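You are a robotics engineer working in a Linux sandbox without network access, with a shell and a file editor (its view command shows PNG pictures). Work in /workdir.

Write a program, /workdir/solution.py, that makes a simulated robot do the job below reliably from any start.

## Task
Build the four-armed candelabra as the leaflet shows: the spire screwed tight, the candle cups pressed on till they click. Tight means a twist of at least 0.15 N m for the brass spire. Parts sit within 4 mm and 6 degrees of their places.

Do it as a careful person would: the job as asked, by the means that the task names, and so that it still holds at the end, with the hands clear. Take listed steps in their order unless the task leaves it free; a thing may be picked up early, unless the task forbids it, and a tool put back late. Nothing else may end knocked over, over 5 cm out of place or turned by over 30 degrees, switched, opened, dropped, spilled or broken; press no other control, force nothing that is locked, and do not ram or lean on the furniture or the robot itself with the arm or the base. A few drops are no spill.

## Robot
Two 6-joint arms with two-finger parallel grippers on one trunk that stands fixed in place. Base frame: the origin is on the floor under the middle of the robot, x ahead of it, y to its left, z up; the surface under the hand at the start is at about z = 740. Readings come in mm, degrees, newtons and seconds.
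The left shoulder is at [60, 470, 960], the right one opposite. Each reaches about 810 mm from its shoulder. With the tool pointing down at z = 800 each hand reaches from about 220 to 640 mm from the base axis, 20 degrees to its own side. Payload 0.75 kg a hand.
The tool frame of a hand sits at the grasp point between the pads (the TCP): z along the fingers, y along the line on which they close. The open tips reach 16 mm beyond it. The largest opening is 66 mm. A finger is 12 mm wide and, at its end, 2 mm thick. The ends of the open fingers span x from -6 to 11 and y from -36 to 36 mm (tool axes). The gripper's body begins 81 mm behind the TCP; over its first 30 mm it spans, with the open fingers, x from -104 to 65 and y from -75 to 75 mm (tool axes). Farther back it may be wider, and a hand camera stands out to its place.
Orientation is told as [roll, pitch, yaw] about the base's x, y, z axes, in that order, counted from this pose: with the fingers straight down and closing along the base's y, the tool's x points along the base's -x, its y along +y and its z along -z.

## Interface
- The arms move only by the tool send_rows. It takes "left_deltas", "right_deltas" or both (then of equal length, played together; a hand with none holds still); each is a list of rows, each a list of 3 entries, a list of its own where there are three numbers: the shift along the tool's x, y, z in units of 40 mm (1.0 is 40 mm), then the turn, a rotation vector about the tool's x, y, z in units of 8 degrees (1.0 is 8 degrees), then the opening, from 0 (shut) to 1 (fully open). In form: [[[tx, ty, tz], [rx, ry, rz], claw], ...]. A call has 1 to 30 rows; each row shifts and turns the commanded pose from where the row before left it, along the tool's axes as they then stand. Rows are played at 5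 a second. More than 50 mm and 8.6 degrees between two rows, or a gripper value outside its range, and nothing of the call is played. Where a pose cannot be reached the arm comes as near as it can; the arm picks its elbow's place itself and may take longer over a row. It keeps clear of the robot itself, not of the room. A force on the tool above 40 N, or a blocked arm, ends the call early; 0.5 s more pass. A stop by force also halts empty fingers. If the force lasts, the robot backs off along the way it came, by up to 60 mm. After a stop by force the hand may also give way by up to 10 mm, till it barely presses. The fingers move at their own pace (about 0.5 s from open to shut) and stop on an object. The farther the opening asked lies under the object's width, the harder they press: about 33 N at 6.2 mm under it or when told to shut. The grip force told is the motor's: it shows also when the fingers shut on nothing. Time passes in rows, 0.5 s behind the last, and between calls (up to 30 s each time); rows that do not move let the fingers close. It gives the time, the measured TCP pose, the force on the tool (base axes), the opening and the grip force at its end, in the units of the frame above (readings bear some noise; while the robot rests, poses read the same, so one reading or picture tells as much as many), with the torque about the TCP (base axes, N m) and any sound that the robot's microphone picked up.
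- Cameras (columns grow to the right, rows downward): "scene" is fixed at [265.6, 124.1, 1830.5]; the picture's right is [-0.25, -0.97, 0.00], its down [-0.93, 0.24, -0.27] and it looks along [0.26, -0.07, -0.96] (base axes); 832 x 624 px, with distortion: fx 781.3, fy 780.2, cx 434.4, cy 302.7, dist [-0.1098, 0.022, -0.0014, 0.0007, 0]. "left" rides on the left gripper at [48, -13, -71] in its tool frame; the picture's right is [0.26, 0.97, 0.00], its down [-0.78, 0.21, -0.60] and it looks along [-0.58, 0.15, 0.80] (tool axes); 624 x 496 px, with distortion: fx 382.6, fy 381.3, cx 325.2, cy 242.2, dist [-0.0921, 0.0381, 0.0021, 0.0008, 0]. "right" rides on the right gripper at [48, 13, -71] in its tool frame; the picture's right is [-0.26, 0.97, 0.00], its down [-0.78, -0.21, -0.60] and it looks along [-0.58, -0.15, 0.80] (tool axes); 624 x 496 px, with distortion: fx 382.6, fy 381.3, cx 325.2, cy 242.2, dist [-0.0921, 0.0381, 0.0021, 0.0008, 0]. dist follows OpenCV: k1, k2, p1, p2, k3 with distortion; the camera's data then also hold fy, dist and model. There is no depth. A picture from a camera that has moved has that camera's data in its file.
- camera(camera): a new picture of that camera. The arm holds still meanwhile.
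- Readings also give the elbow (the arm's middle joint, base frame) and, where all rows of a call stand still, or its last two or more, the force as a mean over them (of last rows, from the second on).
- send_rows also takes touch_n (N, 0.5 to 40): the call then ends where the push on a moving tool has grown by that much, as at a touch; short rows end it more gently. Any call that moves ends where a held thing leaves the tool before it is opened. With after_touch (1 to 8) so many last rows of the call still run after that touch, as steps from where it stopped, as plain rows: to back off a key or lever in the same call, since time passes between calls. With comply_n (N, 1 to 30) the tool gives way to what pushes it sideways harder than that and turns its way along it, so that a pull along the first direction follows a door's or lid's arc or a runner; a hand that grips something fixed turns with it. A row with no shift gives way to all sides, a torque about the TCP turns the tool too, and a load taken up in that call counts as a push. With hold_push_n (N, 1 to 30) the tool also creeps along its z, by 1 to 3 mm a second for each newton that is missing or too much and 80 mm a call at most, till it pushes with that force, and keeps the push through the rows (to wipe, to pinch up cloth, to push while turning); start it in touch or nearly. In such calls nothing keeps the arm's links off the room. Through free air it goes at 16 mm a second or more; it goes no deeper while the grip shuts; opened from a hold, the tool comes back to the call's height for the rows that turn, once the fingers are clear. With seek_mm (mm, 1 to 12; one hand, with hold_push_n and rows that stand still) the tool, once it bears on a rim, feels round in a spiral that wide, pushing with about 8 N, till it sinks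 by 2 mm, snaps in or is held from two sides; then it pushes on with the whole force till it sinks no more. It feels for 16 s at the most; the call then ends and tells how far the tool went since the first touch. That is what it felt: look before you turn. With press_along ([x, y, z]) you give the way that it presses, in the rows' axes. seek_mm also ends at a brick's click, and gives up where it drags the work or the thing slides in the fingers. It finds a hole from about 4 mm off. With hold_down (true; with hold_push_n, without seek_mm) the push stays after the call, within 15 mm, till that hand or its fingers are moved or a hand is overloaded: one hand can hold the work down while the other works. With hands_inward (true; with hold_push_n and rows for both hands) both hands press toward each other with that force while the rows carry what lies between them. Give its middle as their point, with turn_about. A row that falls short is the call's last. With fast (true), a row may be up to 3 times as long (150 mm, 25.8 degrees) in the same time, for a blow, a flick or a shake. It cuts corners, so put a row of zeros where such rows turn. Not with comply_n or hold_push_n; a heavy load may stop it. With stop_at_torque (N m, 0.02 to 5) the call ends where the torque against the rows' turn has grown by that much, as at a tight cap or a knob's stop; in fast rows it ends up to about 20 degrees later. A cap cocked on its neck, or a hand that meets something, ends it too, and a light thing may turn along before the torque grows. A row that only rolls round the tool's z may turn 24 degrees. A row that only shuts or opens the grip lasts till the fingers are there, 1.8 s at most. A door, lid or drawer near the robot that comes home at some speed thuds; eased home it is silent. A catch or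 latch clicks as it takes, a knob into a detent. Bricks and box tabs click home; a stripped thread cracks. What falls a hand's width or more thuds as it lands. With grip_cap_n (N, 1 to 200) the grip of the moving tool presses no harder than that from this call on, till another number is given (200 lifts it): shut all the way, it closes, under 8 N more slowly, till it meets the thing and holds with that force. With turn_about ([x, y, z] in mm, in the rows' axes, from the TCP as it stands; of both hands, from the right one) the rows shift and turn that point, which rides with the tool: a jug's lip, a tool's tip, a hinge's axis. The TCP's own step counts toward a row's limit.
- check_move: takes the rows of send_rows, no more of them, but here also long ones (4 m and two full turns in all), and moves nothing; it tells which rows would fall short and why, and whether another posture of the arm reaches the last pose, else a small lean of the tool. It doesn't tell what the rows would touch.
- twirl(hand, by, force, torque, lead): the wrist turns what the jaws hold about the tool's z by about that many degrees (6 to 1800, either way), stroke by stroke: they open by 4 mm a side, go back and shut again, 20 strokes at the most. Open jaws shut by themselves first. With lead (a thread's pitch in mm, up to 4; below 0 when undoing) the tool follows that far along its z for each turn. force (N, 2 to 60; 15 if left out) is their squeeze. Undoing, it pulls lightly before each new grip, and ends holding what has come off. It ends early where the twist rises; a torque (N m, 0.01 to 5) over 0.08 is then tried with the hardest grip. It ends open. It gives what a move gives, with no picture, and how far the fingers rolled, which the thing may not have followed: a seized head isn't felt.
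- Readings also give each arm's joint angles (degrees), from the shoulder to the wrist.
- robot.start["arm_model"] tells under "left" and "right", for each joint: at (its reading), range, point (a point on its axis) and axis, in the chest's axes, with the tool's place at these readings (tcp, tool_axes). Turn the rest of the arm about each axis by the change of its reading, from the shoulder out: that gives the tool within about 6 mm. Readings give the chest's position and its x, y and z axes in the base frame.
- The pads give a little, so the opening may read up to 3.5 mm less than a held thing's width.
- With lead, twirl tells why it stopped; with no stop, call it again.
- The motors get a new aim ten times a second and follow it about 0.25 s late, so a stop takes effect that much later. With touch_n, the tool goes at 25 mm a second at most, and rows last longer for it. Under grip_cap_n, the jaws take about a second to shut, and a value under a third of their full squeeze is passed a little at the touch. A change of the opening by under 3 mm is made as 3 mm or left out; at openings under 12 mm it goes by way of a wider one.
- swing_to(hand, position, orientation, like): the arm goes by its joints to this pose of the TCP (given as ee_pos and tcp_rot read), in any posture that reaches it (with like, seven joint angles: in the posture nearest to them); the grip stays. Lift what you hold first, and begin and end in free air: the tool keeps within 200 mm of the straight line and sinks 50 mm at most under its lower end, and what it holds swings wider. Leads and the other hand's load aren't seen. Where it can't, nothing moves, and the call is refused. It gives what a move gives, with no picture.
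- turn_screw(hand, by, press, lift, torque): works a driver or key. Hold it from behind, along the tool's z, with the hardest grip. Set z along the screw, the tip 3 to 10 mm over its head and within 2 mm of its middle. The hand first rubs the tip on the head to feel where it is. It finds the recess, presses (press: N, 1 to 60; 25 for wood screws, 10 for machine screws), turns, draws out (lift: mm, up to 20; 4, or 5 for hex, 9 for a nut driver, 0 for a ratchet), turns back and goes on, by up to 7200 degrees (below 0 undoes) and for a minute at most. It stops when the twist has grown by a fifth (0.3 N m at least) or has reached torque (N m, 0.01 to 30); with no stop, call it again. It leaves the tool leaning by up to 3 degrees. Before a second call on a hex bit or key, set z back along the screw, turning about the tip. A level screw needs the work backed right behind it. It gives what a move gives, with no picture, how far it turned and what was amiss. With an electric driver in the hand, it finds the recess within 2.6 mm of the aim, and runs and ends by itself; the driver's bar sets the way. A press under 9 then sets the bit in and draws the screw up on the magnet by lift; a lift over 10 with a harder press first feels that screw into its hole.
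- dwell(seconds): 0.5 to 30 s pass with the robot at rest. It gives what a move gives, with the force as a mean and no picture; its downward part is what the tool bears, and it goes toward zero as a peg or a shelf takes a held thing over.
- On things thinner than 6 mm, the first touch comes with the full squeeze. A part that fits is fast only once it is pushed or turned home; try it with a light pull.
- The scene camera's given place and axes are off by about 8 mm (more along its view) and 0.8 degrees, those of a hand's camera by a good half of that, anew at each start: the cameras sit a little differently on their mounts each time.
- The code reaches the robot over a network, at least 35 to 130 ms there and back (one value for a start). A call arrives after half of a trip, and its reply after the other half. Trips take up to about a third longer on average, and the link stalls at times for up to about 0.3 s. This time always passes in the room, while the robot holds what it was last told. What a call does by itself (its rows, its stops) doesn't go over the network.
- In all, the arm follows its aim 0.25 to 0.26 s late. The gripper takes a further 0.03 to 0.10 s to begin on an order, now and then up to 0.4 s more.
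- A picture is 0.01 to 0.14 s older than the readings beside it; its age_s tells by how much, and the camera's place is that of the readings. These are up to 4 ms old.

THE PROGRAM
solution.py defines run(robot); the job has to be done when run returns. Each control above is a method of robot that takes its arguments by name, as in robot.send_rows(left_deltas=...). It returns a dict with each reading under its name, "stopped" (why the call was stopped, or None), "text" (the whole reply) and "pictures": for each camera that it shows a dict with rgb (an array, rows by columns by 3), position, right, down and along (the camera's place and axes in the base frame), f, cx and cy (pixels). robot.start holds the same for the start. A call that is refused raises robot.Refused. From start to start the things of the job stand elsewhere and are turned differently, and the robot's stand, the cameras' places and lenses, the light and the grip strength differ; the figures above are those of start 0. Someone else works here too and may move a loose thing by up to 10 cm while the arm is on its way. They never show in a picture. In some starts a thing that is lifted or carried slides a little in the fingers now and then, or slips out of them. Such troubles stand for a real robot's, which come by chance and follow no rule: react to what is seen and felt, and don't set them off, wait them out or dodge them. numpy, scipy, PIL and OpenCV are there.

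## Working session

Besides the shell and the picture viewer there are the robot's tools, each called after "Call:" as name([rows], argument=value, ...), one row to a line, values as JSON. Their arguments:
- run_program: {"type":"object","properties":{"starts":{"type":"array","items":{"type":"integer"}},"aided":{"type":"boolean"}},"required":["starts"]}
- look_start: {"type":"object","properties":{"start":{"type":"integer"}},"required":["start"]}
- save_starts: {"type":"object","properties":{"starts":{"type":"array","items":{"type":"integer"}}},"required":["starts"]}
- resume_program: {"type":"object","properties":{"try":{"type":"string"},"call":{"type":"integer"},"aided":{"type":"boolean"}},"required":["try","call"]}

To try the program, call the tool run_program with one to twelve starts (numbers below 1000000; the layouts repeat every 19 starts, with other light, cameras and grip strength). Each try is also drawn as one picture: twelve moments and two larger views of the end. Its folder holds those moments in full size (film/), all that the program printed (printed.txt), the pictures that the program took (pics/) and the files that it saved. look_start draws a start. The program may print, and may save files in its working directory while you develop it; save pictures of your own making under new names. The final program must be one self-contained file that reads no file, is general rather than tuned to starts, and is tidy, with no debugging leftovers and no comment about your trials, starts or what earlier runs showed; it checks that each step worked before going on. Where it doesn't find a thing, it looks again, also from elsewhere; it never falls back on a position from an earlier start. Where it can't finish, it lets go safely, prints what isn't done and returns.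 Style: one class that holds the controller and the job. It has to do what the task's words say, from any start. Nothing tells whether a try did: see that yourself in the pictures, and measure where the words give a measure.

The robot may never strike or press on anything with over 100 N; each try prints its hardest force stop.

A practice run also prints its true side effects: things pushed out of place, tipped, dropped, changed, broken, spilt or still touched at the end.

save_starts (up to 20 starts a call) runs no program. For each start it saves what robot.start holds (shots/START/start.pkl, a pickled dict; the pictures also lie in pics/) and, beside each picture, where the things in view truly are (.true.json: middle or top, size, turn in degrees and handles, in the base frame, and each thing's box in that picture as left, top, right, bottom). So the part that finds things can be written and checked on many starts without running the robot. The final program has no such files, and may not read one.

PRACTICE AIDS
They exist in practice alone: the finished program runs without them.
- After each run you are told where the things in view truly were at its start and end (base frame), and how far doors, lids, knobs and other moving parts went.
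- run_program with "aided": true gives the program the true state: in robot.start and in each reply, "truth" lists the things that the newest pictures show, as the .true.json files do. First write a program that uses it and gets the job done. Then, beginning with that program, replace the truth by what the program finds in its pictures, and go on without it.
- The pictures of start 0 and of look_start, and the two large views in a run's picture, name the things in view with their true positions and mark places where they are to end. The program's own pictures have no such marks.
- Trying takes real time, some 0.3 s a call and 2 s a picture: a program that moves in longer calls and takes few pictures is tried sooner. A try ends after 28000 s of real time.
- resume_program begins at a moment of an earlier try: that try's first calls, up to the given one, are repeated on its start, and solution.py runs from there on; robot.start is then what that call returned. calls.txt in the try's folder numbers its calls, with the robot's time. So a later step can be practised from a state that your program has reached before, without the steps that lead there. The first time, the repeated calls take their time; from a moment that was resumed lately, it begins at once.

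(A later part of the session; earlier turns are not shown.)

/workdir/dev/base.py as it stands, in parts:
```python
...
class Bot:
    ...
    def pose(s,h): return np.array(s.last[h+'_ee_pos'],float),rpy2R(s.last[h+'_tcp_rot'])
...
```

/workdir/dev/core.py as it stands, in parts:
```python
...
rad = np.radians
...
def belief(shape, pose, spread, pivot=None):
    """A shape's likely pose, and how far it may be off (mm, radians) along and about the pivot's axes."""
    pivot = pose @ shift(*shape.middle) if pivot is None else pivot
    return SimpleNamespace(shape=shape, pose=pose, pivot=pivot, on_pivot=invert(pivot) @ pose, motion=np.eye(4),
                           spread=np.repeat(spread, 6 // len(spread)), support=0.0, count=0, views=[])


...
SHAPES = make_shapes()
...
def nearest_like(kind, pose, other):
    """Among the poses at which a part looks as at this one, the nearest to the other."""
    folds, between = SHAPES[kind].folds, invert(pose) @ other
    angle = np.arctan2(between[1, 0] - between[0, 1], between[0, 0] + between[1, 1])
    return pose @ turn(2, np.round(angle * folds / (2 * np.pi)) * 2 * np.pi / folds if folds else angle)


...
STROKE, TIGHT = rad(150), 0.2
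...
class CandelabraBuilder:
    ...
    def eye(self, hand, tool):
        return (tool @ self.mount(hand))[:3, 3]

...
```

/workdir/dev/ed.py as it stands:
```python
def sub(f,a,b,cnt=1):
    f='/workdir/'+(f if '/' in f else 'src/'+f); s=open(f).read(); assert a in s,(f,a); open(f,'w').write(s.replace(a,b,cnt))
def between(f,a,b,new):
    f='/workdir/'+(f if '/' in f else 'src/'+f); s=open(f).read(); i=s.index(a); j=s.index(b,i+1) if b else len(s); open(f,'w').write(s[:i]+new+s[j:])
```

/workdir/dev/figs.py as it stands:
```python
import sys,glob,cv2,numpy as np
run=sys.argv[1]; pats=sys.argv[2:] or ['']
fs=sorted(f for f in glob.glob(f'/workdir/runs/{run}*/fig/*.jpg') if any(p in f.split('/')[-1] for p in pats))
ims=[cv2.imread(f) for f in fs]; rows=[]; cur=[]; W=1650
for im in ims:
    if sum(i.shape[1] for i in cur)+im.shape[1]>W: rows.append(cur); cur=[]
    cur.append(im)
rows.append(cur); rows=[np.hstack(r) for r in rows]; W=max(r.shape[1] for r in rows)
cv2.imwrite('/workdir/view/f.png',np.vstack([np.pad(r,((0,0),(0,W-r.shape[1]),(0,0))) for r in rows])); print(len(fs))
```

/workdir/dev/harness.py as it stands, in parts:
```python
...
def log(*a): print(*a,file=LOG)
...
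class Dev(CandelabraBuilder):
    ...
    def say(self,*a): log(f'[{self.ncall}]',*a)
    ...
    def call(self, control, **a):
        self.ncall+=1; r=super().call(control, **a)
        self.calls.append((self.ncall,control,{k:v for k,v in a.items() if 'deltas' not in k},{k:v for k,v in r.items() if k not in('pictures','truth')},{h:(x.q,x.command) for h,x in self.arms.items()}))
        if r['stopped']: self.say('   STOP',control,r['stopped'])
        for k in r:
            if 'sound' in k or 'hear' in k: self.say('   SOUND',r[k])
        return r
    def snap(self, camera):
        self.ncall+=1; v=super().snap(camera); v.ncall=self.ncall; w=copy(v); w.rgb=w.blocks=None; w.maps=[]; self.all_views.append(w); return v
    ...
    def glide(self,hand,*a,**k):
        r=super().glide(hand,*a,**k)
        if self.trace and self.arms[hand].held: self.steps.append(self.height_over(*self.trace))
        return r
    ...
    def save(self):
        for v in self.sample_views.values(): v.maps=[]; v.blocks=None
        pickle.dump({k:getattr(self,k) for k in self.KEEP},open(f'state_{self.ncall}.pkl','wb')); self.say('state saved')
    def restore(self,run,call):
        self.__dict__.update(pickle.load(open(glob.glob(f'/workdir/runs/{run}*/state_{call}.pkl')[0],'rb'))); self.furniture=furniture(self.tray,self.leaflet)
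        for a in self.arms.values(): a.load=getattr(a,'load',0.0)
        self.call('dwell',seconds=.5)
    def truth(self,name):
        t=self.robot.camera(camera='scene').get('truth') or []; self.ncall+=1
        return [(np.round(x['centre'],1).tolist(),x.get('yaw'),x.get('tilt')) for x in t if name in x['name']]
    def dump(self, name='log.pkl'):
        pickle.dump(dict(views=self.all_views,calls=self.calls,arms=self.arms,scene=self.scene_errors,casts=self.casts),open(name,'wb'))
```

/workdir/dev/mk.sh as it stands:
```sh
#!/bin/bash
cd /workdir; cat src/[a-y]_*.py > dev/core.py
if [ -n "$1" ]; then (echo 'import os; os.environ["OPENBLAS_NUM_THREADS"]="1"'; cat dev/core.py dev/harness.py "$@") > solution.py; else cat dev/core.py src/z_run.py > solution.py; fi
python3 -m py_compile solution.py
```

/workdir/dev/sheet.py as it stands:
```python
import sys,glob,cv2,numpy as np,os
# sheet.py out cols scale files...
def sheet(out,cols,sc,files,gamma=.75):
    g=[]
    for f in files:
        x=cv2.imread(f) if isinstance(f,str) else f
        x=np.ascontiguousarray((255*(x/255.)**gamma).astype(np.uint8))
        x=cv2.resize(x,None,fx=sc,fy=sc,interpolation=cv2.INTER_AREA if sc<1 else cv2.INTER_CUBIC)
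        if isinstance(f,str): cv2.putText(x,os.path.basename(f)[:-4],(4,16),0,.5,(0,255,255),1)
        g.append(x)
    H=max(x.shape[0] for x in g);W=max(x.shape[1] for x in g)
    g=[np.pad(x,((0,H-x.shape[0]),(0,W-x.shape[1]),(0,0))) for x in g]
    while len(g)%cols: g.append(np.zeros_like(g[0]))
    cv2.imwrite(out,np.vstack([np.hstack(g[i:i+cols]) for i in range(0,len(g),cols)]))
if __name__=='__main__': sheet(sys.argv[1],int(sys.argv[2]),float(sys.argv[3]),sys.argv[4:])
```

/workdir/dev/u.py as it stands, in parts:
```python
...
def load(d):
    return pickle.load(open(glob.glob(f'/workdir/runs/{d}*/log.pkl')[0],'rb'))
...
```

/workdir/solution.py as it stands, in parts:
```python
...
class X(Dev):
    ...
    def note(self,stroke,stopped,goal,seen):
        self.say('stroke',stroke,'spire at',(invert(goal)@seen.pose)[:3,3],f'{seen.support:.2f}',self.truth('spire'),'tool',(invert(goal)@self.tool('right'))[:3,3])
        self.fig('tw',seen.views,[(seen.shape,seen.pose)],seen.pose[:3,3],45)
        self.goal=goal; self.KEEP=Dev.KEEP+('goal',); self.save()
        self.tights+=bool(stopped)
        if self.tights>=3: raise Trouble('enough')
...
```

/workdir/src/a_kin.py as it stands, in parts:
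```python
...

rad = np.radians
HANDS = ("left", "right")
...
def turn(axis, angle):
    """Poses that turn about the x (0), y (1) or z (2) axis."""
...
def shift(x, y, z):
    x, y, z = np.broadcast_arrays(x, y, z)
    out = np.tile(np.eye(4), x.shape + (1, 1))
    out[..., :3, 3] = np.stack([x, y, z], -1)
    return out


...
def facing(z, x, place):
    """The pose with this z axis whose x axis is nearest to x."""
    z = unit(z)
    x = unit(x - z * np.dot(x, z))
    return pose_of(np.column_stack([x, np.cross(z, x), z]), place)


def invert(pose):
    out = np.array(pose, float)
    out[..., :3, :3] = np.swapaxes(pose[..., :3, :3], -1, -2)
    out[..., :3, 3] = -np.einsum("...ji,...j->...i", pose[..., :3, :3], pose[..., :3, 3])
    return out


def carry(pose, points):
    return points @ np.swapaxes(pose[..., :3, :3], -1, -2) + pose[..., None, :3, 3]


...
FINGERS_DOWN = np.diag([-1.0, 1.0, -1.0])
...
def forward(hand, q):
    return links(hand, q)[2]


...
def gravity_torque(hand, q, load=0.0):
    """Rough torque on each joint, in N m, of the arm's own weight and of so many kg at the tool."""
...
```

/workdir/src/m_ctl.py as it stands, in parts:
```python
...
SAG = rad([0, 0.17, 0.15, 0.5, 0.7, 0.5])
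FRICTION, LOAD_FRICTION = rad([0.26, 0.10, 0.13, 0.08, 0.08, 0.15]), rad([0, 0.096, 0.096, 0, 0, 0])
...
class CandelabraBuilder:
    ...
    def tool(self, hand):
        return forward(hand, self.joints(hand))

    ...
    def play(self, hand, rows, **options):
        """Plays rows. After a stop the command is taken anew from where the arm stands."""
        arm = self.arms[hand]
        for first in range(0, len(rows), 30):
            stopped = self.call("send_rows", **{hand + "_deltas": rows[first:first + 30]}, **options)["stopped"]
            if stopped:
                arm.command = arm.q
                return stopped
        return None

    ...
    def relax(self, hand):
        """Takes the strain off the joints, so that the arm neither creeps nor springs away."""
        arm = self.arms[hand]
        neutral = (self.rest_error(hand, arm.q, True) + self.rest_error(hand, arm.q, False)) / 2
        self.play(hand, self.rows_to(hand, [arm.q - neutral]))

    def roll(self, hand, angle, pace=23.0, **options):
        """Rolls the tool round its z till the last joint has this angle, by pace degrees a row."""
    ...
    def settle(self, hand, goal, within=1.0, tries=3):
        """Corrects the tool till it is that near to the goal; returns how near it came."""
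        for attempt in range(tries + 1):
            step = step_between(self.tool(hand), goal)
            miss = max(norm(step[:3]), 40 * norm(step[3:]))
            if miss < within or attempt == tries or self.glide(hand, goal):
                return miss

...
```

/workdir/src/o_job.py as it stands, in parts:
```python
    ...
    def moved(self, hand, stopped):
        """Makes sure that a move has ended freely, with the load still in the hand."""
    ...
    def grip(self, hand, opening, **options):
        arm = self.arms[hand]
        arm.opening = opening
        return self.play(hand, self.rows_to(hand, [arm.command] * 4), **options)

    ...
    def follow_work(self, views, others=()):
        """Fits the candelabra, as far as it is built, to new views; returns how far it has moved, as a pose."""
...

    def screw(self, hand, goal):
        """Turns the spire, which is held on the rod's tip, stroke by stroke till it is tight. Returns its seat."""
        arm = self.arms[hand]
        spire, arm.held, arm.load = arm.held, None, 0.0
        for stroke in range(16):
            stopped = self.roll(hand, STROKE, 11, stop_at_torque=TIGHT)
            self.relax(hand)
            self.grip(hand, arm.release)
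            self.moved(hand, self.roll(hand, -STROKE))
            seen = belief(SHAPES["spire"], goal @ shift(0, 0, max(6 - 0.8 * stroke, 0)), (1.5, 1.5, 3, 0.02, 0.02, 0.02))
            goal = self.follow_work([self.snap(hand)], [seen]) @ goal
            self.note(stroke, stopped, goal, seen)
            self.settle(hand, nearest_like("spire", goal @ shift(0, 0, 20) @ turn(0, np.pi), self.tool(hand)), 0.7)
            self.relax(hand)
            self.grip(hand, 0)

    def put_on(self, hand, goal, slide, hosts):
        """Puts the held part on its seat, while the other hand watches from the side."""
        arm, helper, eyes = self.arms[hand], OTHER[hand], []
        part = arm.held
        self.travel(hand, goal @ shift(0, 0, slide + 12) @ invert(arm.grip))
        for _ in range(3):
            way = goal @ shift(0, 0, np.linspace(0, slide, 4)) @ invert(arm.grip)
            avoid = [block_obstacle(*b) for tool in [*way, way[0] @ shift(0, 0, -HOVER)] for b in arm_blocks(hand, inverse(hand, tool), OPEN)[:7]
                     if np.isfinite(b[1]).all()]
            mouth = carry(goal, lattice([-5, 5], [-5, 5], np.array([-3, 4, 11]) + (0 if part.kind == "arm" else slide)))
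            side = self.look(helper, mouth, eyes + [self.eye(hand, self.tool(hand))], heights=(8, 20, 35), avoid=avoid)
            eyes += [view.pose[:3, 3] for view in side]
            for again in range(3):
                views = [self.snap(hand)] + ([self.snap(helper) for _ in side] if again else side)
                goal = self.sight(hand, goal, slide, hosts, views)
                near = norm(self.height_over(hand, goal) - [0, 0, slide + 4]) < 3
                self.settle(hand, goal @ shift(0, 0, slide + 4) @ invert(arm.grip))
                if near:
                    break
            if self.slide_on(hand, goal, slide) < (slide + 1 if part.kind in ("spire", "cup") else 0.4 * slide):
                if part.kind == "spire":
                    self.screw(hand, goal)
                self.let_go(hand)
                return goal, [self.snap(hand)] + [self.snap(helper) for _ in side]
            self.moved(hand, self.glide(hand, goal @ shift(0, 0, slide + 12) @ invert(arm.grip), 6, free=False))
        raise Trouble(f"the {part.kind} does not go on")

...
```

```bash
cd /workdir && grep -v '^  File\|^    \|saved' runs/022*/log.txt
```

```text
[199] take spire [ 291. -179.  737.] right tilt 1 0 w 22.2 score -0.7 seat t=4
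[204]   refit spire [0.79, 0.62, 0.45] [0.1 1.  3.6][-2.1 -2.2 -0. ] low 3.2
[206]   refit spire [0.58, 0.57, 0.8] [-0.9  0.7 -1.1][ 2.3  3.2 -0. ] low 2.3
[208]   refit spire [0.54, 0.54, 0.74] [ 0.1  0.1 -0.1][ 0.2  0.2 -0. ] low 2.2
[212]   gripped 22.8
[214]   rose 39.0 [0.45, -1.07, -6.4]   held gap 22.8 F 30.1 sup 0.21 n 108 [-0.3  0.1 -2.4][ 0.9 -1.4 -0.1]
[218]   work sup 0.28 n 520 [0.5 0.1 0.8][-0.1 -0.   0.1] slack [0.4 0.6 1. ]
[218]   sight seat 0.28/329 [ 0.  -0.   0.8][ 0.1 -0.1 -0. ] held 0.39/363 [-0.3  0.5 -0.1][-0.8  0.1 -0.6] at [ 0.9 -1.5 22.8]
[221]   work sup 0.28 n 512 [ 0.2 -0.3  0.2][-0. -0.  0.] slack [0.8 0.3 1. ]
[221]   sight seat 0.31/264 [ 0.  -0.1  0.5][ 0.  -0.1 -0. ] held 0.37/357 [-0.1  0.2 -0.1][-0.2 -0.  -0.3] at [ 0.7 -0.6 14.7]
[234]   slide 12 [-0.5  1.2 13.5] [0.1 0.  6.3] [ 0.1 -0.1  6.3] [0.2 0.  6.3] [ 0.2 -0.1  6.3] [ 0.1 -0.1  6.3] [ 0.1 -0.1  6.2] [ 0.2 -0.1  6.2] [ 0.1 -0.   6.2] [ 0.2 -0.1  6. ] [ 0.2 -0.2  6.1]
[235] roll 149.2 err [-0.5  0.1  0.6 -0.1 -0.  -0.8] [-4.97, -11.09, 3.45] [0.11, -0.12, 0.08] 22.8 30.1
[238] roll -149.9 err [ 0.   1.4  1.   0.  -0.4  0.1] [1.11, 1.56, -1.23] [0.08, -0.02, -0.13] 38.8 0.0
[239]   work sup 0.30 n 274 [-0.6 -0.4 -0.9][ 0.   0.1 -0.1] slack
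[240] stroke 0 spire at [-0.6 -1.   9.1] 0.39 [([332.0, 9.0, 949.0], -68.0, 0)] tool [ 1.2 -0.3 24.2]
[244] roll 149.5 err [ 0.2  1.4  1.1 -0.2 -0.8 -0.5] [3.66, 7.07, 0.33] [-0.14, 0.04, 0.09] 22.8 29.6
[247] roll -149.8 err [ 0.   1.4  0.7  0.  -0.3  0.2] [1.7, 2.96, -0.01] [0.08, -0.07, -0.09] 37.7 0.0
[248]   work sup 0.29 n 276 [-0.3  0.1 -0.2][-0.   0.1 -0. ] slack
[249] stroke 1 spire at [-0.5 -0.8  8.5] 0.38 [([332.0, 9.0, 948.0], -7.0, 0)] tool [ 2.1 -1.  22.8]
[255] roll 149.2 err [ 0.4  1.4  0.8  0.1 -0.8 -0.8] [1.2, 4.57, 0.11] [-0.13, -0.03, 0.14] 22.4 29.6
[258] roll -149.8 err [-0.   1.4  1.  -0.  -0.4  0.2] [-0.17, -0.3, -1.55] [0.11, -0.05, -0.05] 38.4 0.0
[259]   work sup 0.27 n 267 [-1.5  3.4 -0.2][-0.   0.  -2.6] slack
[260] stroke 2 spire at [-0.5 -0.9  8. ] 0.38 [([330.0, 12.0, 947.0], 56.0, 0)] tool [ 2.  -0.4 24.1]
[266] roll 149.4 err [ 0.   1.5  0.8  0.1 -0.4 -0.6] [1.87, 3.74, -0.23] [0.09, 0.02, 0.13] 22.8 29.5
[269] roll -149.7 err [-0.1  1.4  0.7 -0.1 -0.3  0.3] [-1.52, -2.74, -1.3] [0.1, 0.02, -0.08] 38.8 0.0
[270]   work sup 0.28 n 275 [ 0.  -0.1  0.2][ 0.   0.  -0.5] slack
[271] stroke 3 spire at [-0.3 -1.   6.9] 0.39 [([330.0, 12.0, 946.0], 118.0, 0)] tool [ 1.1 -0.6 19.4]
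[277] roll 149.5 err [ 0.   1.4  1.   0.1 -0.6 -0.5] [1.72, 2.83, -0.41] [-0.07, -0.04, 0.1] 23.1 30.0
[280] roll -150.0 err [-0.1  1.4  1.2 -0.1 -1.  -0. ] [5.02, 8.89, 0.61] [-0.08, -0.01, -0.1] 38.1 0.0
[281]   work sup 0.26 n 270 [-0.1  0.1  0.8][-0.  -0.  -0.2] slack
[282] stroke 4 spire at [-0.4 -1.   6.6] 0.41 [([330.0, 12.0, 946.0], 179.0, 0)] tool [ 1.6 -0.8 16. ]
[288] roll 148.9 err [ 0.   1.3  1.  -0.1 -0.5 -1.1] [-7.17, -13.32, -1.64] [0.18, -0.28, 0.11] 22.4 29.6
[291] roll -150.1 err [-0.   1.4  1.  -0.2 -0.6 -0.1] [3.03, 5.02, -0.19] [-0.13, -0.03, -0.09] 38.8 0.1
[292]   work sup 0.14 n 273 [-0.9  0.6  1.9][-0.  -0.1 -0.2] slack
[293] stroke 5 spire at [-1.2 -1.8 10.9] 0.39 [([330.0, 12.0, 945.0], -120.0, 0)] tool [-0.2 -0.6 21.3]
[299] roll 149.1 err [-0.   1.4  1.2 -0.1 -0.8 -0.9] [-5.19, -9.46, -2.65] [0.21, 0.02, 0.1] 22.4 30.6
[302] roll -150.3 err [-0.1  1.4  0.9 -0.1 -0.2 -0.2] [-1.32, -2.21, -2.1] [0.15, 0.0, -0.11] 38.8 0.1
[303]   work sup 0.05 n 346 [-0.7 -0.1  0.4][-0.  -0.   0.1] slack
Traceback (most recent call last):
<run_path>.Trouble: the candelabra is not where it was

[303] t=416 cpu=9
```

```bash
cd /workdir && python3 dev/figs.py 022 tw 0208 0214 0221; ls runs/022*/pics | tail -4
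```

```text
9
337_scene.json
337_scene.png
347_right.json
347_right.png
```

View /workdir/view/f.png

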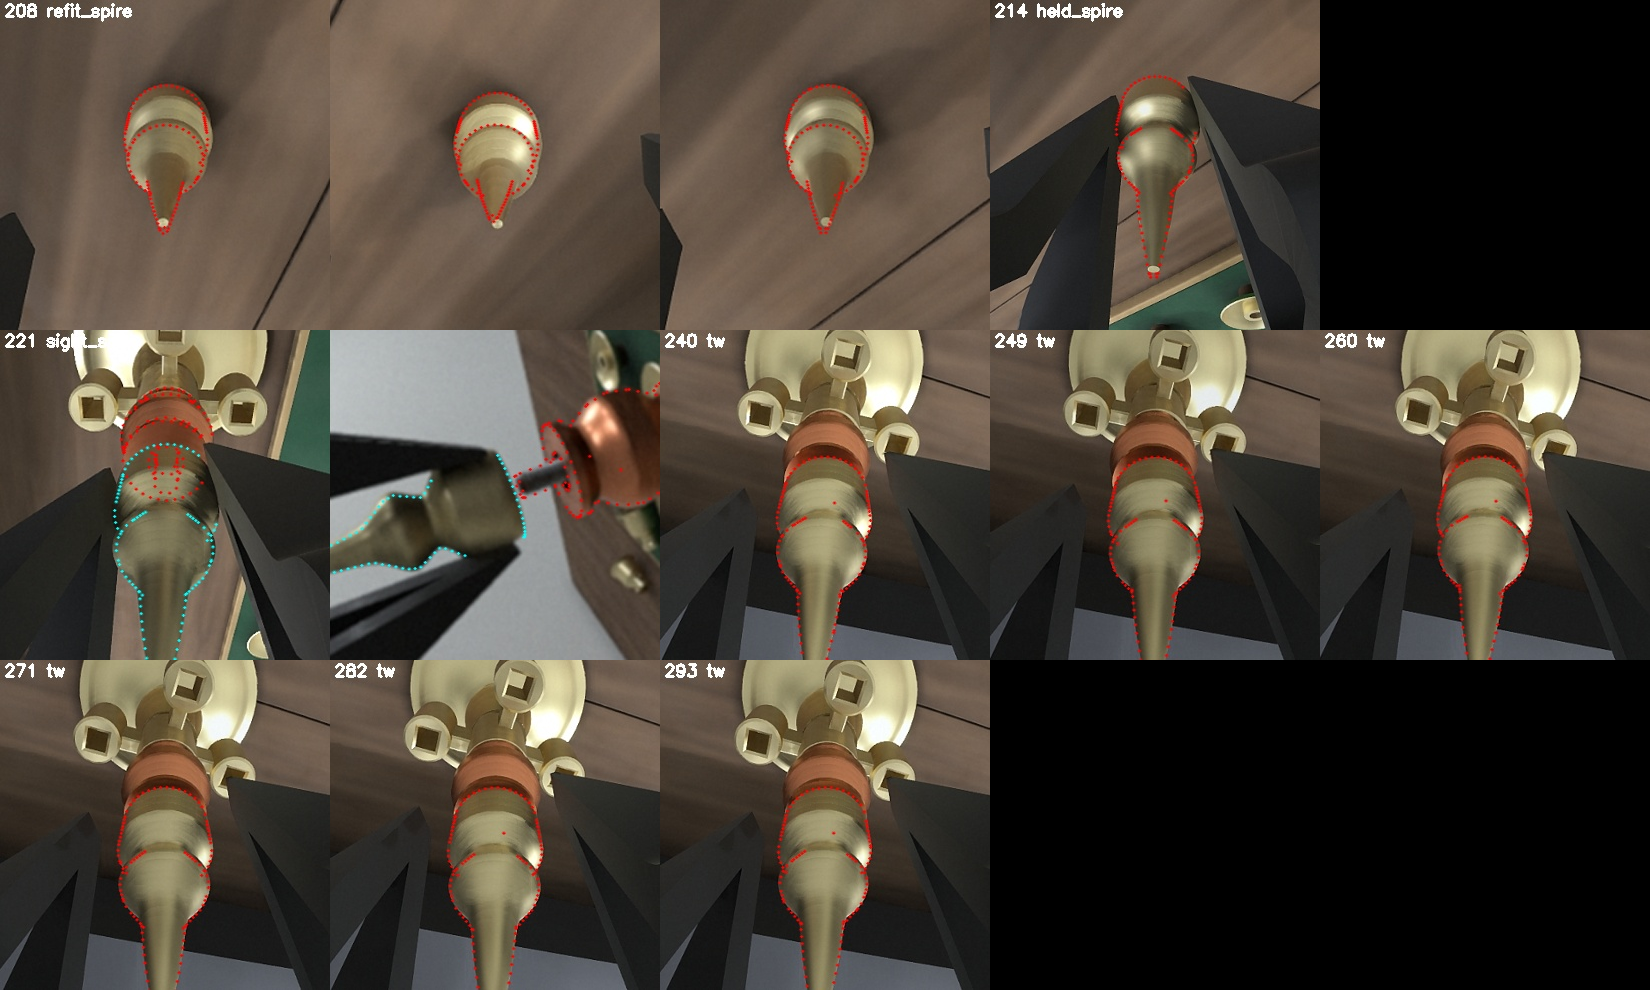

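```bash
cd /workdir && cat dev/shapefit.py dev/s1.py | head -90; python3 - <<'E'
import pickle,sys; sys.path.insert(0,'/workdir/dev')
from u import *
import glob
for f in sorted(glob.glob('/workdir/runs/022*/state_*.pkl')):
    s=pickle.load(open(f,'rb')); R=s['built'][0].pose[:3,:3]; print(f[-8:],np.abs(R@R.T-np.eye(3)).max())
E
```

```text
from u import *
import core
def tune(build,p,inst,spans=(3,2,1.5,1.2),sd=1.5,spread=(5.,.15),budget=400,free=None,verbose=True):
    """inst: list of [views,pose,(cover)]"""
    p=np.array(p,float); p0=p.copy(); free=np.arange(len(p)) if free is None else np.array(free); n=len(free)
    for span in spans:
        sh=build(p); pert=[build(p+.2*np.eye(len(p))[i]) for i in free]
        H=np.eye(n)/sd**2; g=(p0-p)[free]/sd**2; sup=[]
        for it in inst:
            cover=it[2] if len(it)>2 else None; sp=it[3] if len(it)>3 else spread
            r=fit(sh,it[1],it[0],(span,span),sp,cover=cover,budget=budget); it[1]=r.pose; sup.append(r.support); J=[]
            if not r.edges: continue
            for e in r.edges:
                inv=invert(r.pose); P=carry(inv,e.points); A=e.across@inv[:3,:3].T; eye=carry(inv,e.view.pose[None,:3,3])[0]
                old=core.behind_points; core.behind_points=lambda eye,pts,c,cell: np.zeros(len(pts),bool)
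                def off(s):
                    Q,B,_=outline(s,eye,10**7); i=cKDTree(np.c_[Q,B]).query(np.c_[P,A])[1]; return np.sum((Q[i]-P)*A,1)
                o=off(sh); cols=[np.clip((off(s)-o)/.2,-1.5,1.5) for s in pert]; core.behind_points=old
                J.append(np.c_[np.array(cols).T,A,np.cross(P-sh.middle,A)])
            J=np.vstack(J); px=np.concatenate([e.pixel for e in r.edges]); w=r.chance/(8*np.hypot(.6*px,.2)**2)
            w=w*(1+(r.miss/np.hypot(.6*px,.2))**2/2)**2/(1+(r.miss/np.hypot(.6*px,span*.3))**2/2)**2
            h=J.T@(J*w[:,None]); b=J.T@(w*r.miss); K=np.linalg.inv(h[n:,n:]+np.diag(1/np.repeat(sp,6//len(sp))**2))
            H+=h[:n,:n]-h[:n,n:]@K@h[n:,:n]; g+=b[:n]-h[:n,n:]@K@b[n:]
        p[free]+=1.3*np.linalg.solve(H,g)
        if verbose: print(span,round(np.mean(sup),3),np.round(p,1).tolist(),flush=True)
    print('sd',np.sqrt(np.diag(np.linalg.inv(H))).round(2).tolist())
    return p
from shapefit import *
def socket_hub(p):
    R,H,r,h,S,hc,hs,w,z0,z1=p
    hole=lambda x,z,a: turned([a+1,z,a,z,a,z-1],(x,0,0),square=True)
    s=[turned([0,0,r,0,r,h,0,h],(S,0,0)),hole(S,h,hs),bar((11.5,-w,z0),(22,w,z1))]
    return solid([turned([0,0,R,0,R,H,0,H]),hole(0,H,hc)]+[moved(x,q) for q in QUARTERS for x in s],folds=4)
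def arm(p):
    a,L,ch,fr,fz,br,bz,t1r,t1z,top,tr=p[:11]; path=p[11:27]; P,c0,c1r,c1z,c2r,c2z,c3r,c3z,dr,dz,pr,pz,tipr,tipz=p[27:]
    return solid([turned([0,-L,a-ch,-L,a,-L+1.5,a,0],square=True),turned([0,0,fr,0,fr,fz,br,fz+2,br,bz,t1r,t1z,1.5,top,0,top]),
      tube([6,path[0],16,path[1],25,path[2],path[3],path[4],path[5],path[6],path[7],path[8],52,path[9],path[10],path[11],path[12],path[13],path[14],c0],tr),
      turned([tr,c0,c1r,c1z,c2r,c2z,c3r,c3z,dr,dz-.7,dr,dz,pr,dz,pr,pz,tipr,tipz,0,tipz],(P,0,0))],folds=1)
def foot(p):
    R,z1,r2,z2,z3,z4,r5,z5,r6,z6,a,zs,zt,rt,top=p
    return solid([turned([0,0,R,0,R,z1,r2,z2,45,z3,28,z4,r5,z5,r6,z6,0,z6]),turned([a,z6,a,zs,2.4,zt],square=True),turned([rt,zt-2,rt,top,0,top])],folds=4)
def lathe(bore_lo,bore_hi):
    def f(p):
        p=list(p); return solid([turned([p[0],1,p[0],0,p[1],0]+p[2:-2]+[p[-2],p[-1],p[0],p[-1],p[0],p[-1]-1])],folds=0)
    return f
def spire(p):
    p=list(p); return solid([turned([p[0],1,p[0],0,p[1],0,p[1],p[2]]+p[3:-1]+[.7,p[-1],0,p[-1]])],folds=0)
def pan(p):
    b,r0,z1,R,zr,t,br,bz=p; return solid([turned([b,1,b,0,r0,0,18,z1,R,zr-t,R,zr,18,z1+2,br,3,br,bz,b,bz,b,bz-1])],folds=0)
def cup(p):
    b,r0,z0,r1,z1,r2,z2,R,z3,z4,Rl,z5,H,ri=p; return solid([turned([b,1,b,0,r0,0,r0,z0,r1,z1,r2,z2,R,z3,R,z4,Rl,z5,Rl,H,ri,H,ri,18,0,18])],folds=0)
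B=dict(hub=(socket_hub,[12,40,8.5,27,30,3.7,3.7,3,4,22]),
 arm=(arm,[3.5,22,.7,8.5,3,7.3,20,5,25.5,28,3.6, 15,18,15.5,32,7.5,36,-1,42,-10.5,-15,63,-12,70,-4,72,0, 72,5,7,9,7.5,13,7,20,9.5,24,3.8,42,1.5,46]),
 foot=(foot,[63,4,58,9,15,20,15,23,14,29,3.2,163,170,2.7,185]),
 stem=(lathe(0,0),[5,14.5,14.5,2.5,11,6,11,9,16,15,18.5,21,19,27,17.5,35,13.5,46,10.3,55,10,59,13,63,13,66]),
 knop=(lathe(0,0),[5,12,12,3,10,6,14,13,14.5,18,13,24,10,29,12,31,12,34]),
 spire=(spire,[3.2,12,13,7,19,10,26,9,29.5,5,36,3.2,46,58]),pan=(pan,[4.2,10,3,24,9,1,8,10]),
 cup=(cup,[4,9.5,4,8,7,10,11,13.5,15,33,15.5,36,38,11.5]))
if __name__=='__main__':
  S=[]
  for n in range(19,29):
    L,b=surv(n); D=pickle.load(open(f'surv/{n}_det.pkl','rb'))[0]; S.append((L['views'],D,L['truth']))
  L,b=loadb('009'); V6=list(oldviews('004_start6',b).values())[1:]
  for kind in sys.argv[1:]:
    sh=SHAPES[kind]; inst=[]
    for i,(V,D,Tr) in enumerate(S):
        for k,T in D:
            if k!=kind: continue
            vs=best_views(V,sh,T,7); r=fit(sh,T,vs,(2,))
            if r.support>(.2 if kind in('hub','foot') else .28): inst.append([vs,r.pose])
    inst=inst[::len(inst)//11+1]
    t=time.time(); print(kind,len(inst)); p=tune(B[kind][0],B[kind][1],inst,(2.5,2,1.5,1.5),sd=1.,budget=250,verbose=False); print(np.round(p,1).tolist(),np.mean([fit(B[kind][0](p),T,v,(2,)).support for v,T in inst]),time.time()-t,flush=True)
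    for V,_,_ in S:
        for v in V: v.maps=None
_240.pkl 2.9194604264870527e-05
_249.pkl 0.00014597750228384498
_260.pkl 0.0007296544445746234
_271.pkl 0.003643351624608493
_282.pkl 0.01807986079684132
_293.pkl 0.08710242198252116
```

```bash
cd /workdir && df -h . | tail -1 && python3 - <<'E'
import sys; sys.path.insert(0,'/workdir/dev')
from ed import *
between('a_kin.py',"def invert(pose):","def carry","")
sub('a_kin.py',"rad = np.radians","rad, invert = np.radians, np.linalg.inv")
sub('dev/harness.py',"        for a in self.arms.values(): a.load=getattr(a,'load',0.0)\n","""        for a in self.arms.values(): a.load=getattr(a,'load',0.0)
        for p in self.parts: p.pose=facing(p.pose[:3,2],p.pose[:3,0],p.pose[:3,3])
""")
between('o_job.py',"    def screw(self","    def put_on",'''    def screw(self, hand, goal):
        """Turns the spire, which is held on the rod's tip, stroke by stroke till it is tight. Returns its seat."""
        arm = self.arms[hand]
        spire, arm.held, arm.load = arm.held, None, 0.0
        for stroke in range(16):
            stopped = self.roll(hand, STROKE, 11, stop_at_torque=TIGHT)
            self.relax(hand)
            self.grip(hand, arm.release)
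            self.moved(hand, self.roll(hand, -STROKE))
            seen = belief(SHAPES["spire"], goal @ shift(0, 0, max(6 - 0.8 * stroke, 0)), (1.5, 1.5, 3, 0.02, 0.02, 0.02))
            goal = self.follow_work([self.snap(hand)], [seen]) @ goal
            self.note(stroke, stopped, goal, seen)
            self.settle(hand, nearest_like("spire", goal @ shift(0, 0, 20) @ turn(0, np.pi), self.tool(hand)), 0.7)
            self.relax(hand)
            self.grip(hand, 0)

''')
E
cat > dev/exp7.py <<'E'
def run(robot):
    b=Dev(robot)
    try:
        b.restore('022',293); s=pickle.load(open('/workdir/runs/022_start7/state_260.pkl','rb')); h='right'; a=b.arms[h]
        for p,o in zip(b.built,s['built']): p.pose=facing(o.pose[:3,2],o.pose[:3,0],o.pose[:3,3])
        goal=b.built[0].pose@shift(0,0,174)
        def show(w):
            r=b.reply; b.say(w,(invert(goal)@b.tool(h))[:3,3],np.degrees(a.q[5]).round(1),'err',np.degrees(a.q-a.command).round(2),r.get(h+'_mean force'),r[h+'_ft_torque'],r[h+'_finger_gap'],r[h+'_grip_force'])
        n=0
        for i in range(6):
            goal=b.follow_work([b.snap(h)])@goal
            b.settle(h,nearest_like("spire", goal @ shift(0, 0, 20) @ turn(0, np.pi), b.tool(h)), 0.7); b.relax(h); show('centred'); b.grip(h,0); show('shut')
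            s=b.roll(h,STROKE,11 if n==0 else 3,stop_at_torque=[.15,.2,.3,.45][n]); show('rolled'); b.say(b.truth('spire'),b.truth('foot'))
            if s: n+=1; b.call('dwell',seconds=1); show('dwelt'); a.command=a.q-np.sign(gravity_torque(h,a.q))*np.maximum(np.abs(SAG*gravity_torque(h,a.q))-FRICTION-LOAD_FRICTION*np.abs(gravity_torque(h,a.q)),0)
            b.relax(h); b.grip(h,38); show('open')
            if s:
                b.glide(h,b.tool(h)@shift(0,0,-50)); show('up'); T=forward(h,a.command); rot=Rotation.from_matrix(T[:3,:3]@FINGERS_DOWN).as_euler('xyz',degrees=True)
                b.call('swing_to',hand=h,position=T[:3,3].tolist(),orientation=rot.tolist(),like=np.insert(np.degrees(a.command),2,0).tolist()); show('swung')
                b.glide(h,b.tool(h)@shift(0,0,48))
            b.roll(h,-STROKE); b.goal=goal; b.KEEP=Dev.KEEP+('goal',); b.save()
            if n==4: break
    except Exception: log(traceback.format_exc())
    finally: b.say(f't={time.time()-b.t0:.0f} cpu={time.process_time():.0f}'); b.dump()
E
dev/mk.sh dev/exp7.py
```

```text
/dev/vda        252G  3.1G   79G   4% /
```

Call:
resume_program(try="022_start7", call=293, aided=true)

```text
start 7: the program ran to its end; ended at 655 s after 89 calls; force stops 0; side effects: cd spire is still touched; picture: runs/023_start7/film.png
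truly, at the start (base frame, mm): candelabra foot middle [507.0, -108.0, 845.0], turned 171.0 degrees; baluster stem middle [441.0, 325.0, 773.0], turned -162.0 degrees; four-way hub middle [606.0, 181.0, 772.0], turned -45.0 degrees; copper knop middle [540.0, 77.0, 769.0], turned -91.0 degrees; scroll arm middle [507.0, 269.0, 781.0], turned 79.0 degrees; drip pan middle [451.0, -244.0, 765.0], turned -90.0 degrees; scroll arm middle [614.0, 312.0, 757.0], turned 72.0 degrees; drip pan middle [451.0, -334.0, 765.0], turned -90.0 degrees; scroll arm middle [483.0, 54.0, 760.0], turned 160.0 degrees; drip pan middle [536.0, -244.0, 765.0], turned -90.0 degrees; scroll arm middle [402.0, 128.0, 755.0], turned -12.0 degrees; drip pan middle [536.0, -334.0, 765.0], turned -90.0 degrees; brass spire middle [613.0, -97.0, 763.0], turned 74.0 degrees; candle cup middle [613.0, 21.0, 765.0], turned 146.0 degrees; candle cup middle [596.0, -311.0, 765.0], turned 114.0 degrees; candle cup middle [573.0, -428.0, 758.0], turned -104.0 degrees
truly, at the end (base frame, mm): candelabra foot middle [329.0, 3.0, 845.0], turned 151.0 degrees; baluster stem middle [328.0, 9.0, 821.0], turned 150.0 degrees; four-way hub middle [330.0, -4.0, 872.0], turned -118.0 degrees; copper knop middle [331.0, -15.0, 907.0], turned -161.0 degrees; scroll arm middle [507.0, 269.0, 781.0], turned 79.0 degrees; drip pan middle [451.0, -244.0, 765.0], turned -90.0 degrees; scroll arm middle [614.0, 312.0, 756.0], turned 72.0 degrees; drip pan middle [451.0, -334.0, 765.0], turned -90.0 degrees; scroll arm middle [483.0, 54.0, 760.0], turned 160.0 degrees; drip pan middle [536.0, -244.0, 765.0], turned -90.0 degrees; scroll arm middle [402.0, 128.0, 755.0], turned -12.0 degrees; drip pan middle [536.0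, -334.0, 765.0], turned -90.0 degrees; brass spire middle [331.0, -26.0, 952.0], turned -109.0 degrees; candle cup middle [613.0, 21.0, 765.0], turned 146.0 degrees; candle cup middle [596.0, -311.0, 764.0], turned 115.0 degrees; candle cup middle [573.0, -428.0, 758.0], turned -109.0 degrees
```

```bash
cd /workdir && grep -v '^  File\|^    ' runs/023*/log.txt | cut -c1-220
```

```text
[295]   work sup 0.25 n 301 [-0.2 -0.  -0.1][ 0.   0.  -0.6] slack
[298] centred [ 0.3  0.6 20.1] -150.2 err [-0.   1.3  1.  -0.1 -0.5 -0.4] None [0.11, -0.05, 0.0] 38.8 0.0
[299] shut [ 0.   0.6 20.1] -150.2 err [-0.   1.3  1.  -0.1 -0.5 -0.4] [3.04, 5.09, 1.54] [-0.21, 0.02, -0.01] 22.4 30.5
[300] rolled [-0.2  0.5 19.4] 149.3 err [ 0.1  1.1  1.4 -0.2 -0.8 -0.7] [-0.82, -1.58, 0.1] [-0.06, 0.04, 0.12] 22.4 30.0
[302] [([330.0, 12.0, 944.0], -59.0, 0)] [([330.0, 12.0, 833.0], 176.0, 0)]
[304] open [ 0.2  0.3 19.6] 149.3 err [-0.   1.4  0.8 -0.2 -0.2 -0.3] [1.0, 1.55, -0.65] [0.01, 0.11, 0.03] 37.7 0.0
[305] state saved
[306]   work sup 0.25 n 303 [ 0.3 -0.1  0.1][-0.   0.  -0.1] slack
[308] centred [ 1.3  0.7 20.2] -150.4 err [-0.1  1.5  0.7 -0.1 -0.5 -0.3] None [0.07, 0.06, 0.05] 37.7 0.0
[309] shut [ 0.5  0.8 20.4] -150.4 err [ 0.   1.5  0.6 -0.2 -0.3 -0.3] [-4.0, -7.32, -1.45] [0.12, -0.07, 0.02] 23.1 29.9
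[310] rolled [-0.7  1.3 19.6] 149.1 err [ 0.1  1.3  1.1  0.1 -0.8 -0.9] [0.89, 2.16, -0.32] [0.25, -0.25, 0.17] 23.1 30.0
[312] [([330.0, 12.0, 943.0], 2.0, 0)] [([330.0, 12.0, 833.0], 176.0, 0)]
[314] open [-0.3  1.2 19.7] 149.1 err [-0.1  1.5  0.7 -0.1 -0.2 -0.3] [0.31, 0.5, -1.16] [-0.02, 0.07, 0.03] 38.1 0.1
[315] state saved
[316]   work sup 0.25 n 307 [-0.3 -0.2  0.3][ 0.  0. -0.] slack
[320] centred [ 0.5  1.4 21.1] -150.4 err [-0.   1.4  0.8  0.  -0.7 -0.3] None [-0.12, 0.01, -0.03] 38.1 0.1
[321] shut [ 0.9  1.  21.1] -150.4 err [-0.1  1.4  0.8 -0.1 -0.6 -0.3] [5.25, 9.47, 1.38] [-0.02, 0.05, -0.02] 22.4 29.8
[322]    STOP send_rows stopped in row 8 (right hand): the torque grew by the amount asked; the commanded pose is now the measured one
[322] rolled [ 0.7 -0.5 20.7] -75.2 err [0. 0. 0. 0. 0. 0.] None [0.08, 0.03, -0.24] 22.4 30.0
[324] [([330.0, 12.0, 943.0], -74.0, 0)] [([330.0, 12.0, 833.0], 176.0, 0)]
[325] dwelt [ 0.7 -0.5 20.7] -75.5 err [-0.  -0.   0.   0.  -0.  -0.2] [0.18, 1.04, -0.32] [0.04, 0.04, -0.17] 22.4 29.9
[327] open [ 0.6 -0.8 21.8] -75.5 err [-0.   1.4  0.6 -0.1  0.  -0.3] [1.17, 1.44, -4.23] [-0.03, 0.13, 0.02] 37.7 0.1
[328] up [ 1.  -1.2 81.4] -75.5 err [ 0.2 -0.5  1.6 -0.  -0.5 -0.3] [-9.74, -16.23, -5.34] [0.04, -0.11, -0.04] 37.7 0.1
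[329] swung [ 1.9 -0.8 74.1] -75.4 err [ 0.2  0.9  0.2 -0.1  0.3 -0.2] None [-0.02, 0.09, 0.11] 37.7 0.1
[331] state saved
[332]   work sup 0.26 n 303 [ 0.3 -0.2 -0.2][-0.   0.  -0.1] slack
[336] centred [-1.1  0.1 21.1] -149.4 err [ 0.1  1.2  0.7 -0.1  0.1 -0. ] None [0.12, 0.03, 0.01] 37.7 0.0
[337] shut [-1.2  0.1 21.1] -149.4 err [ 0.1  1.2  0.7 -0.1  0.  -0. ] [2.72, 5.02, 1.75] [-0.06, 0.2, 0.05] 22.4 30.1
[338]    STOP send_rows stopped in row 19 (right hand): the torque grew by the amount asked; the commanded pose is now the measured one
[338] rolled [ 0.1 -0.  21.3] -95.1 err [0. 0. 0. 0. 0. 0.] None [0.03, 0.05, -0.22] 22.8 30.4
[340] [([330.0, 12.0, 943.0], -79.0, 0)] [([330.0, 12.0, 833.0], 176.0, 0)]
[341] dwelt [ 0.1 -0.  21.3] -95.3 err [-0.   0.  -0.  -0.  -0.  -0.1] [-0.38, 0.17, 0.16] [-0.01, 0.04, -0.18] 22.4 30.2
[343] open [ 0.4  0.1 23. ] -95.6 err [ 0.   1.1  0.4 -0.1  0.1 -0.3] [-3.28, -5.34, -5.03] [0.12, -0.07, -0.05] 37.7 0.1
[344] up [ 0.4  1.  79.9] -95.7 err [ 0.4 -0.   0.6 -0.1 -0.1 -0.4] [-9.32, -15.65, -5.04] [0.14, 0.02, 0.05] 37.7 0.1
[345] swung [ 1.1  1.3 75.3] -95.7 err [ 0.3  0.3  0.9 -0.1 -0.4 -0.4] None [0.04, 0.06, 0.08] 37.7 0.0
[347] state saved
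[348]   work sup 0.26 n 305 [-0.2 -0.1  0. ][-0.   0.  -0.1] slack
[352] centred [-0.6 -0.6 19.5] -149.8 err [ 0.   1.2  0.6 -0.1  0.2 -0.1] None [0.07, -0.02, -0.01] 37.7 0.1
[353] shut [-0.9  0.3 19.5] -149.8 err [ 0.1  1.2  0.5 -0.1  0.  -0.1] [1.24, 1.6, 0.16] [0.01, 0.19, 0.0] 22.4 29.7
[354]    STOP send_rows stopped in row 20 (right hand): the held thing left the tool; the commanded pose is now the measured one
[354] rolled [17.3 -8.9 20.1] -91.5 err [0. 0. 0. 0. 0. 0.] None [0.09, -0.06, -0.09] 0.0 23.3
[356] [([329.0, 11.0, 943.0], -82.0, 0)] [([329.0, 11.0, 833.0], 174.0, 0)]
[357] dwelt [17.3 -8.9 20.1] -91.5 err [0. 0. 0. 0. 0. 0.] [0.0, 0.44, -0.23] [0.06, -0.02, -0.11] 0.0 23.7
[359] open [18.4 -6.8 21. ] -91.5 err [ 0.   1.1  0.6 -0.  -0.6 -0.1] [5.93, 10.07, -0.01] [-0.05, 0.0, 0.03] 38.1 0.1
[360] up [17.6 -6.7 77.4] -91.5 err [-0.3 -0.7  1.7 -0.  -0.8 -0.1] [-8.58, -16.38, -5.02] [0.07, -0.07, 0.11] 38.1 0.1
[361] swung [18.4 -5.9 70.8] -91.5 err [-0.3  0.3  1.1 -0.1 -0.5 -0.1] None [-0.05, 0.11, -0.06] 38.1 0.1
[363] state saved
[364]   work sup 0.34 n 328 [-1.2 -1.2 -0. ][ 0.1  0.  -1.4] slack
[368] centred [-0.8 -2.2 17.7] -147.7 err [-0.   1.1  0.7 -0.2  0.   0. ] None [0.11, -0.04, 0.01] 38.1 0.1
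[369] shut [-2.7 -0.3 17.9] -147.7 err [ 0.1  1.1  0.7  0.1 -0.2  0. ] [-4.25, -6.94, -0.5] [0.02, -0.1, -0.02] 22.8 30.3
[373]    STOP send_rows stopped in row 11 (right hand): the held thing left the tool; the commanded pose is now the measured one
[373] rolled [-0.6 -3.4 19. ] 149.1 err [0. 0. 0. 0. 0. 0.] None [0.08, 0.07, -0.09] 0.0 23.7
[375] [([326.0, 30.0, 943.0], -106.0, 0)] [([326.0, 30.0, 833.0], 152.0, 0)]
[376] dwelt [-0.6 -3.4 19. ] 149.1 err [0. 0. 0. 0. 0. 0.] [2.02, 3.73, 1.31] [-0.05, 0.05, -0.08] 0.0 24.2
[378] open [-0.3 -3.3 19.5] 149.0 err [-0.1  1.1  0.4 -0.1 -0.1  0. ] [-0.5, -0.96, -2.98] [0.01, -0.11, 0.03] 38.1 0.1
[379] up [-0.1 -2.1 75.6] 149.0 err [ 0.3 -0.1  0.7  0.1 -0.1  0. ] [-9.46, -15.79, -5.09] [0.1, -0.02, -0.04] 38.1 0.0
[380] swung [ 0.6 -1.8 70.4] 149.0 err [ 0.3  0.4  0.7 -0.  -0.2 -0. ] None [0.05, -0.02, 0.09] 38.1 0.1
[382] state saved
[382] t=341 cpu=2
```

```bash
cd /workdir && python3 - <<'E'
import sys; sys.path.insert(0,'/workdir/dev')
from ed import *
sub('m_ctl.py',"                arm.command = arm.q\n","                arm.command = arm.q - SAG * gravity_torque(hand, arm.q, arm.load)\n")
E
cat > dev/exp7.py <<'E'
def run(robot):
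    b=Dev(robot)
    try:
        b.restore('023',315); h='right'; a=b.arms[h]; goal=b.goal
        def show(w):
            r=b.reply; b.say(w,(invert(goal)@b.tool(h))[:3,3],np.degrees(a.q[5]).round(1),'err',np.degrees(a.q-a.command).round(2)[5],r.get(h+'_mean force'),r[h+'_ft_torque'],r[h+'_finger_gap'],r[h+'_grip_force'],b.truth('spire'))
        goal=b.follow_work([b.snap(h)])@goal
        b.settle(h,nearest_like("spire", goal @ shift(0, 0, 19) @ turn(0, np.pi), b.tool(h)), 0.7); b.relax(h); b.grip(h,0); show('shut')
        b.roll(h,rad(-125),11); show('pre')
        for k in range(16): b.roll(h,rad(-120+4*k),5); show('step')
        b.relax(h); b.grip(h,38); b.roll(h,rad(-100))
        goal=b.follow_work([b.snap(h)])@goal
        T=nearest_like("spire", goal @ shift(0, 0, 18.5) @ turn(0, np.pi), b.tool(h))
        b.settle(h,T@shift(-3,0,0), 0.7); b.relax(h); b.grip(h,0); show('shut'); q=a.command[5]
        for k in range(1,9): b.roll(h,q+rad(3*k),5); show('step')
        b.relax(h); b.grip(h,38); show('open'); b.save()
    except Exception: log(traceback.format_exc())
    finally: b.say(f't={time.time()-b.t0:.0f} cpu={time.process_time():.0f}'); b.dump()
E
dev/mk.sh dev/exp7.py
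```

```text
(no output)
```

Call:
resume_program(try="023_start7", call=315, aided=true)

```text
start 7: the program ran to its end; ended at 595 s after 71 calls; force stops 0; side effects: none; picture: runs/024_start7/film.png
truly, at the start (base frame, mm): candelabra foot middle [507.0, -108.0, 845.0], turned 171.0 degrees; baluster stem middle [441.0, 325.0, 773.0], turned -162.0 degrees; four-way hub middle [606.0, 181.0, 772.0], turned -45.0 degrees; copper knop middle [540.0, 77.0, 769.0], turned -91.0 degrees; scroll arm middle [507.0, 269.0, 781.0], turned 79.0 degrees; drip pan middle [451.0, -244.0, 765.0], turned -90.0 degrees; scroll arm middle [614.0, 312.0, 757.0], turned 72.0 degrees; drip pan middle [451.0, -334.0, 765.0], turned -90.0 degrees; scroll arm middle [483.0, 54.0, 760.0], turned 160.0 degrees; drip pan middle [536.0, -244.0, 765.0], turned -90.0 degrees; scroll arm middle [402.0, 128.0, 755.0], turned -12.0 degrees; drip pan middle [536.0, -334.0, 765.0], turned -90.0 degrees; brass spire middle [613.0, -97.0, 763.0], turned 74.0 degrees; candle cup middle [613.0, 21.0, 765.0], turned 146.0 degrees; candle cup middle [596.0, -311.0, 765.0], turned 114.0 degrees; candle cup middle [573.0, -428.0, 758.0], turned -104.0 degrees
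truly, at the end (base frame, mm): candelabra foot middle [330.0, 11.0, 833.0], turned 175.0 degrees; baluster stem middle [330.0, 11.0, 807.0], turned 173.0 degrees; four-way hub middle [330.0, 11.0, 860.0], turned -92.0 degrees; copper knop middle [331.0, 11.0, 897.0], turned -136.0 degrees; scroll arm middle [507.0, 269.0, 781.0], turned 79.0 degrees; drip pan middle [451.0, -244.0, 765.0], turned -90.0 degrees; scroll arm middle [614.0, 312.0, 756.0], turned 72.0 degrees; drip pan middle [451.0, -334.0, 765.0], turned -90.0 degrees; scroll arm middle [483.0, 54.0, 760.0], turned 160.0 degrees; drip pan middle [536.0, -244.0, 765.0], turned -90.0 degrees; scroll arm middle [402.0, 128.0, 755.0], turned -12.0 degrees; drip pan middle [536.0, -334.0, 765.0], turned -90.0 degrees; brass spire middle [330.0, 11.0, 943.0], turned -80.0 degrees; candle cup middle [613.0, 21.0, 765.0], turned 146.0 degrees; candle cup middle [596.0, -311.0, 764.0], turned 115.0 degrees; candle cup middle [573.0, -428.0, 758.0], turned -109.0 degrees
```

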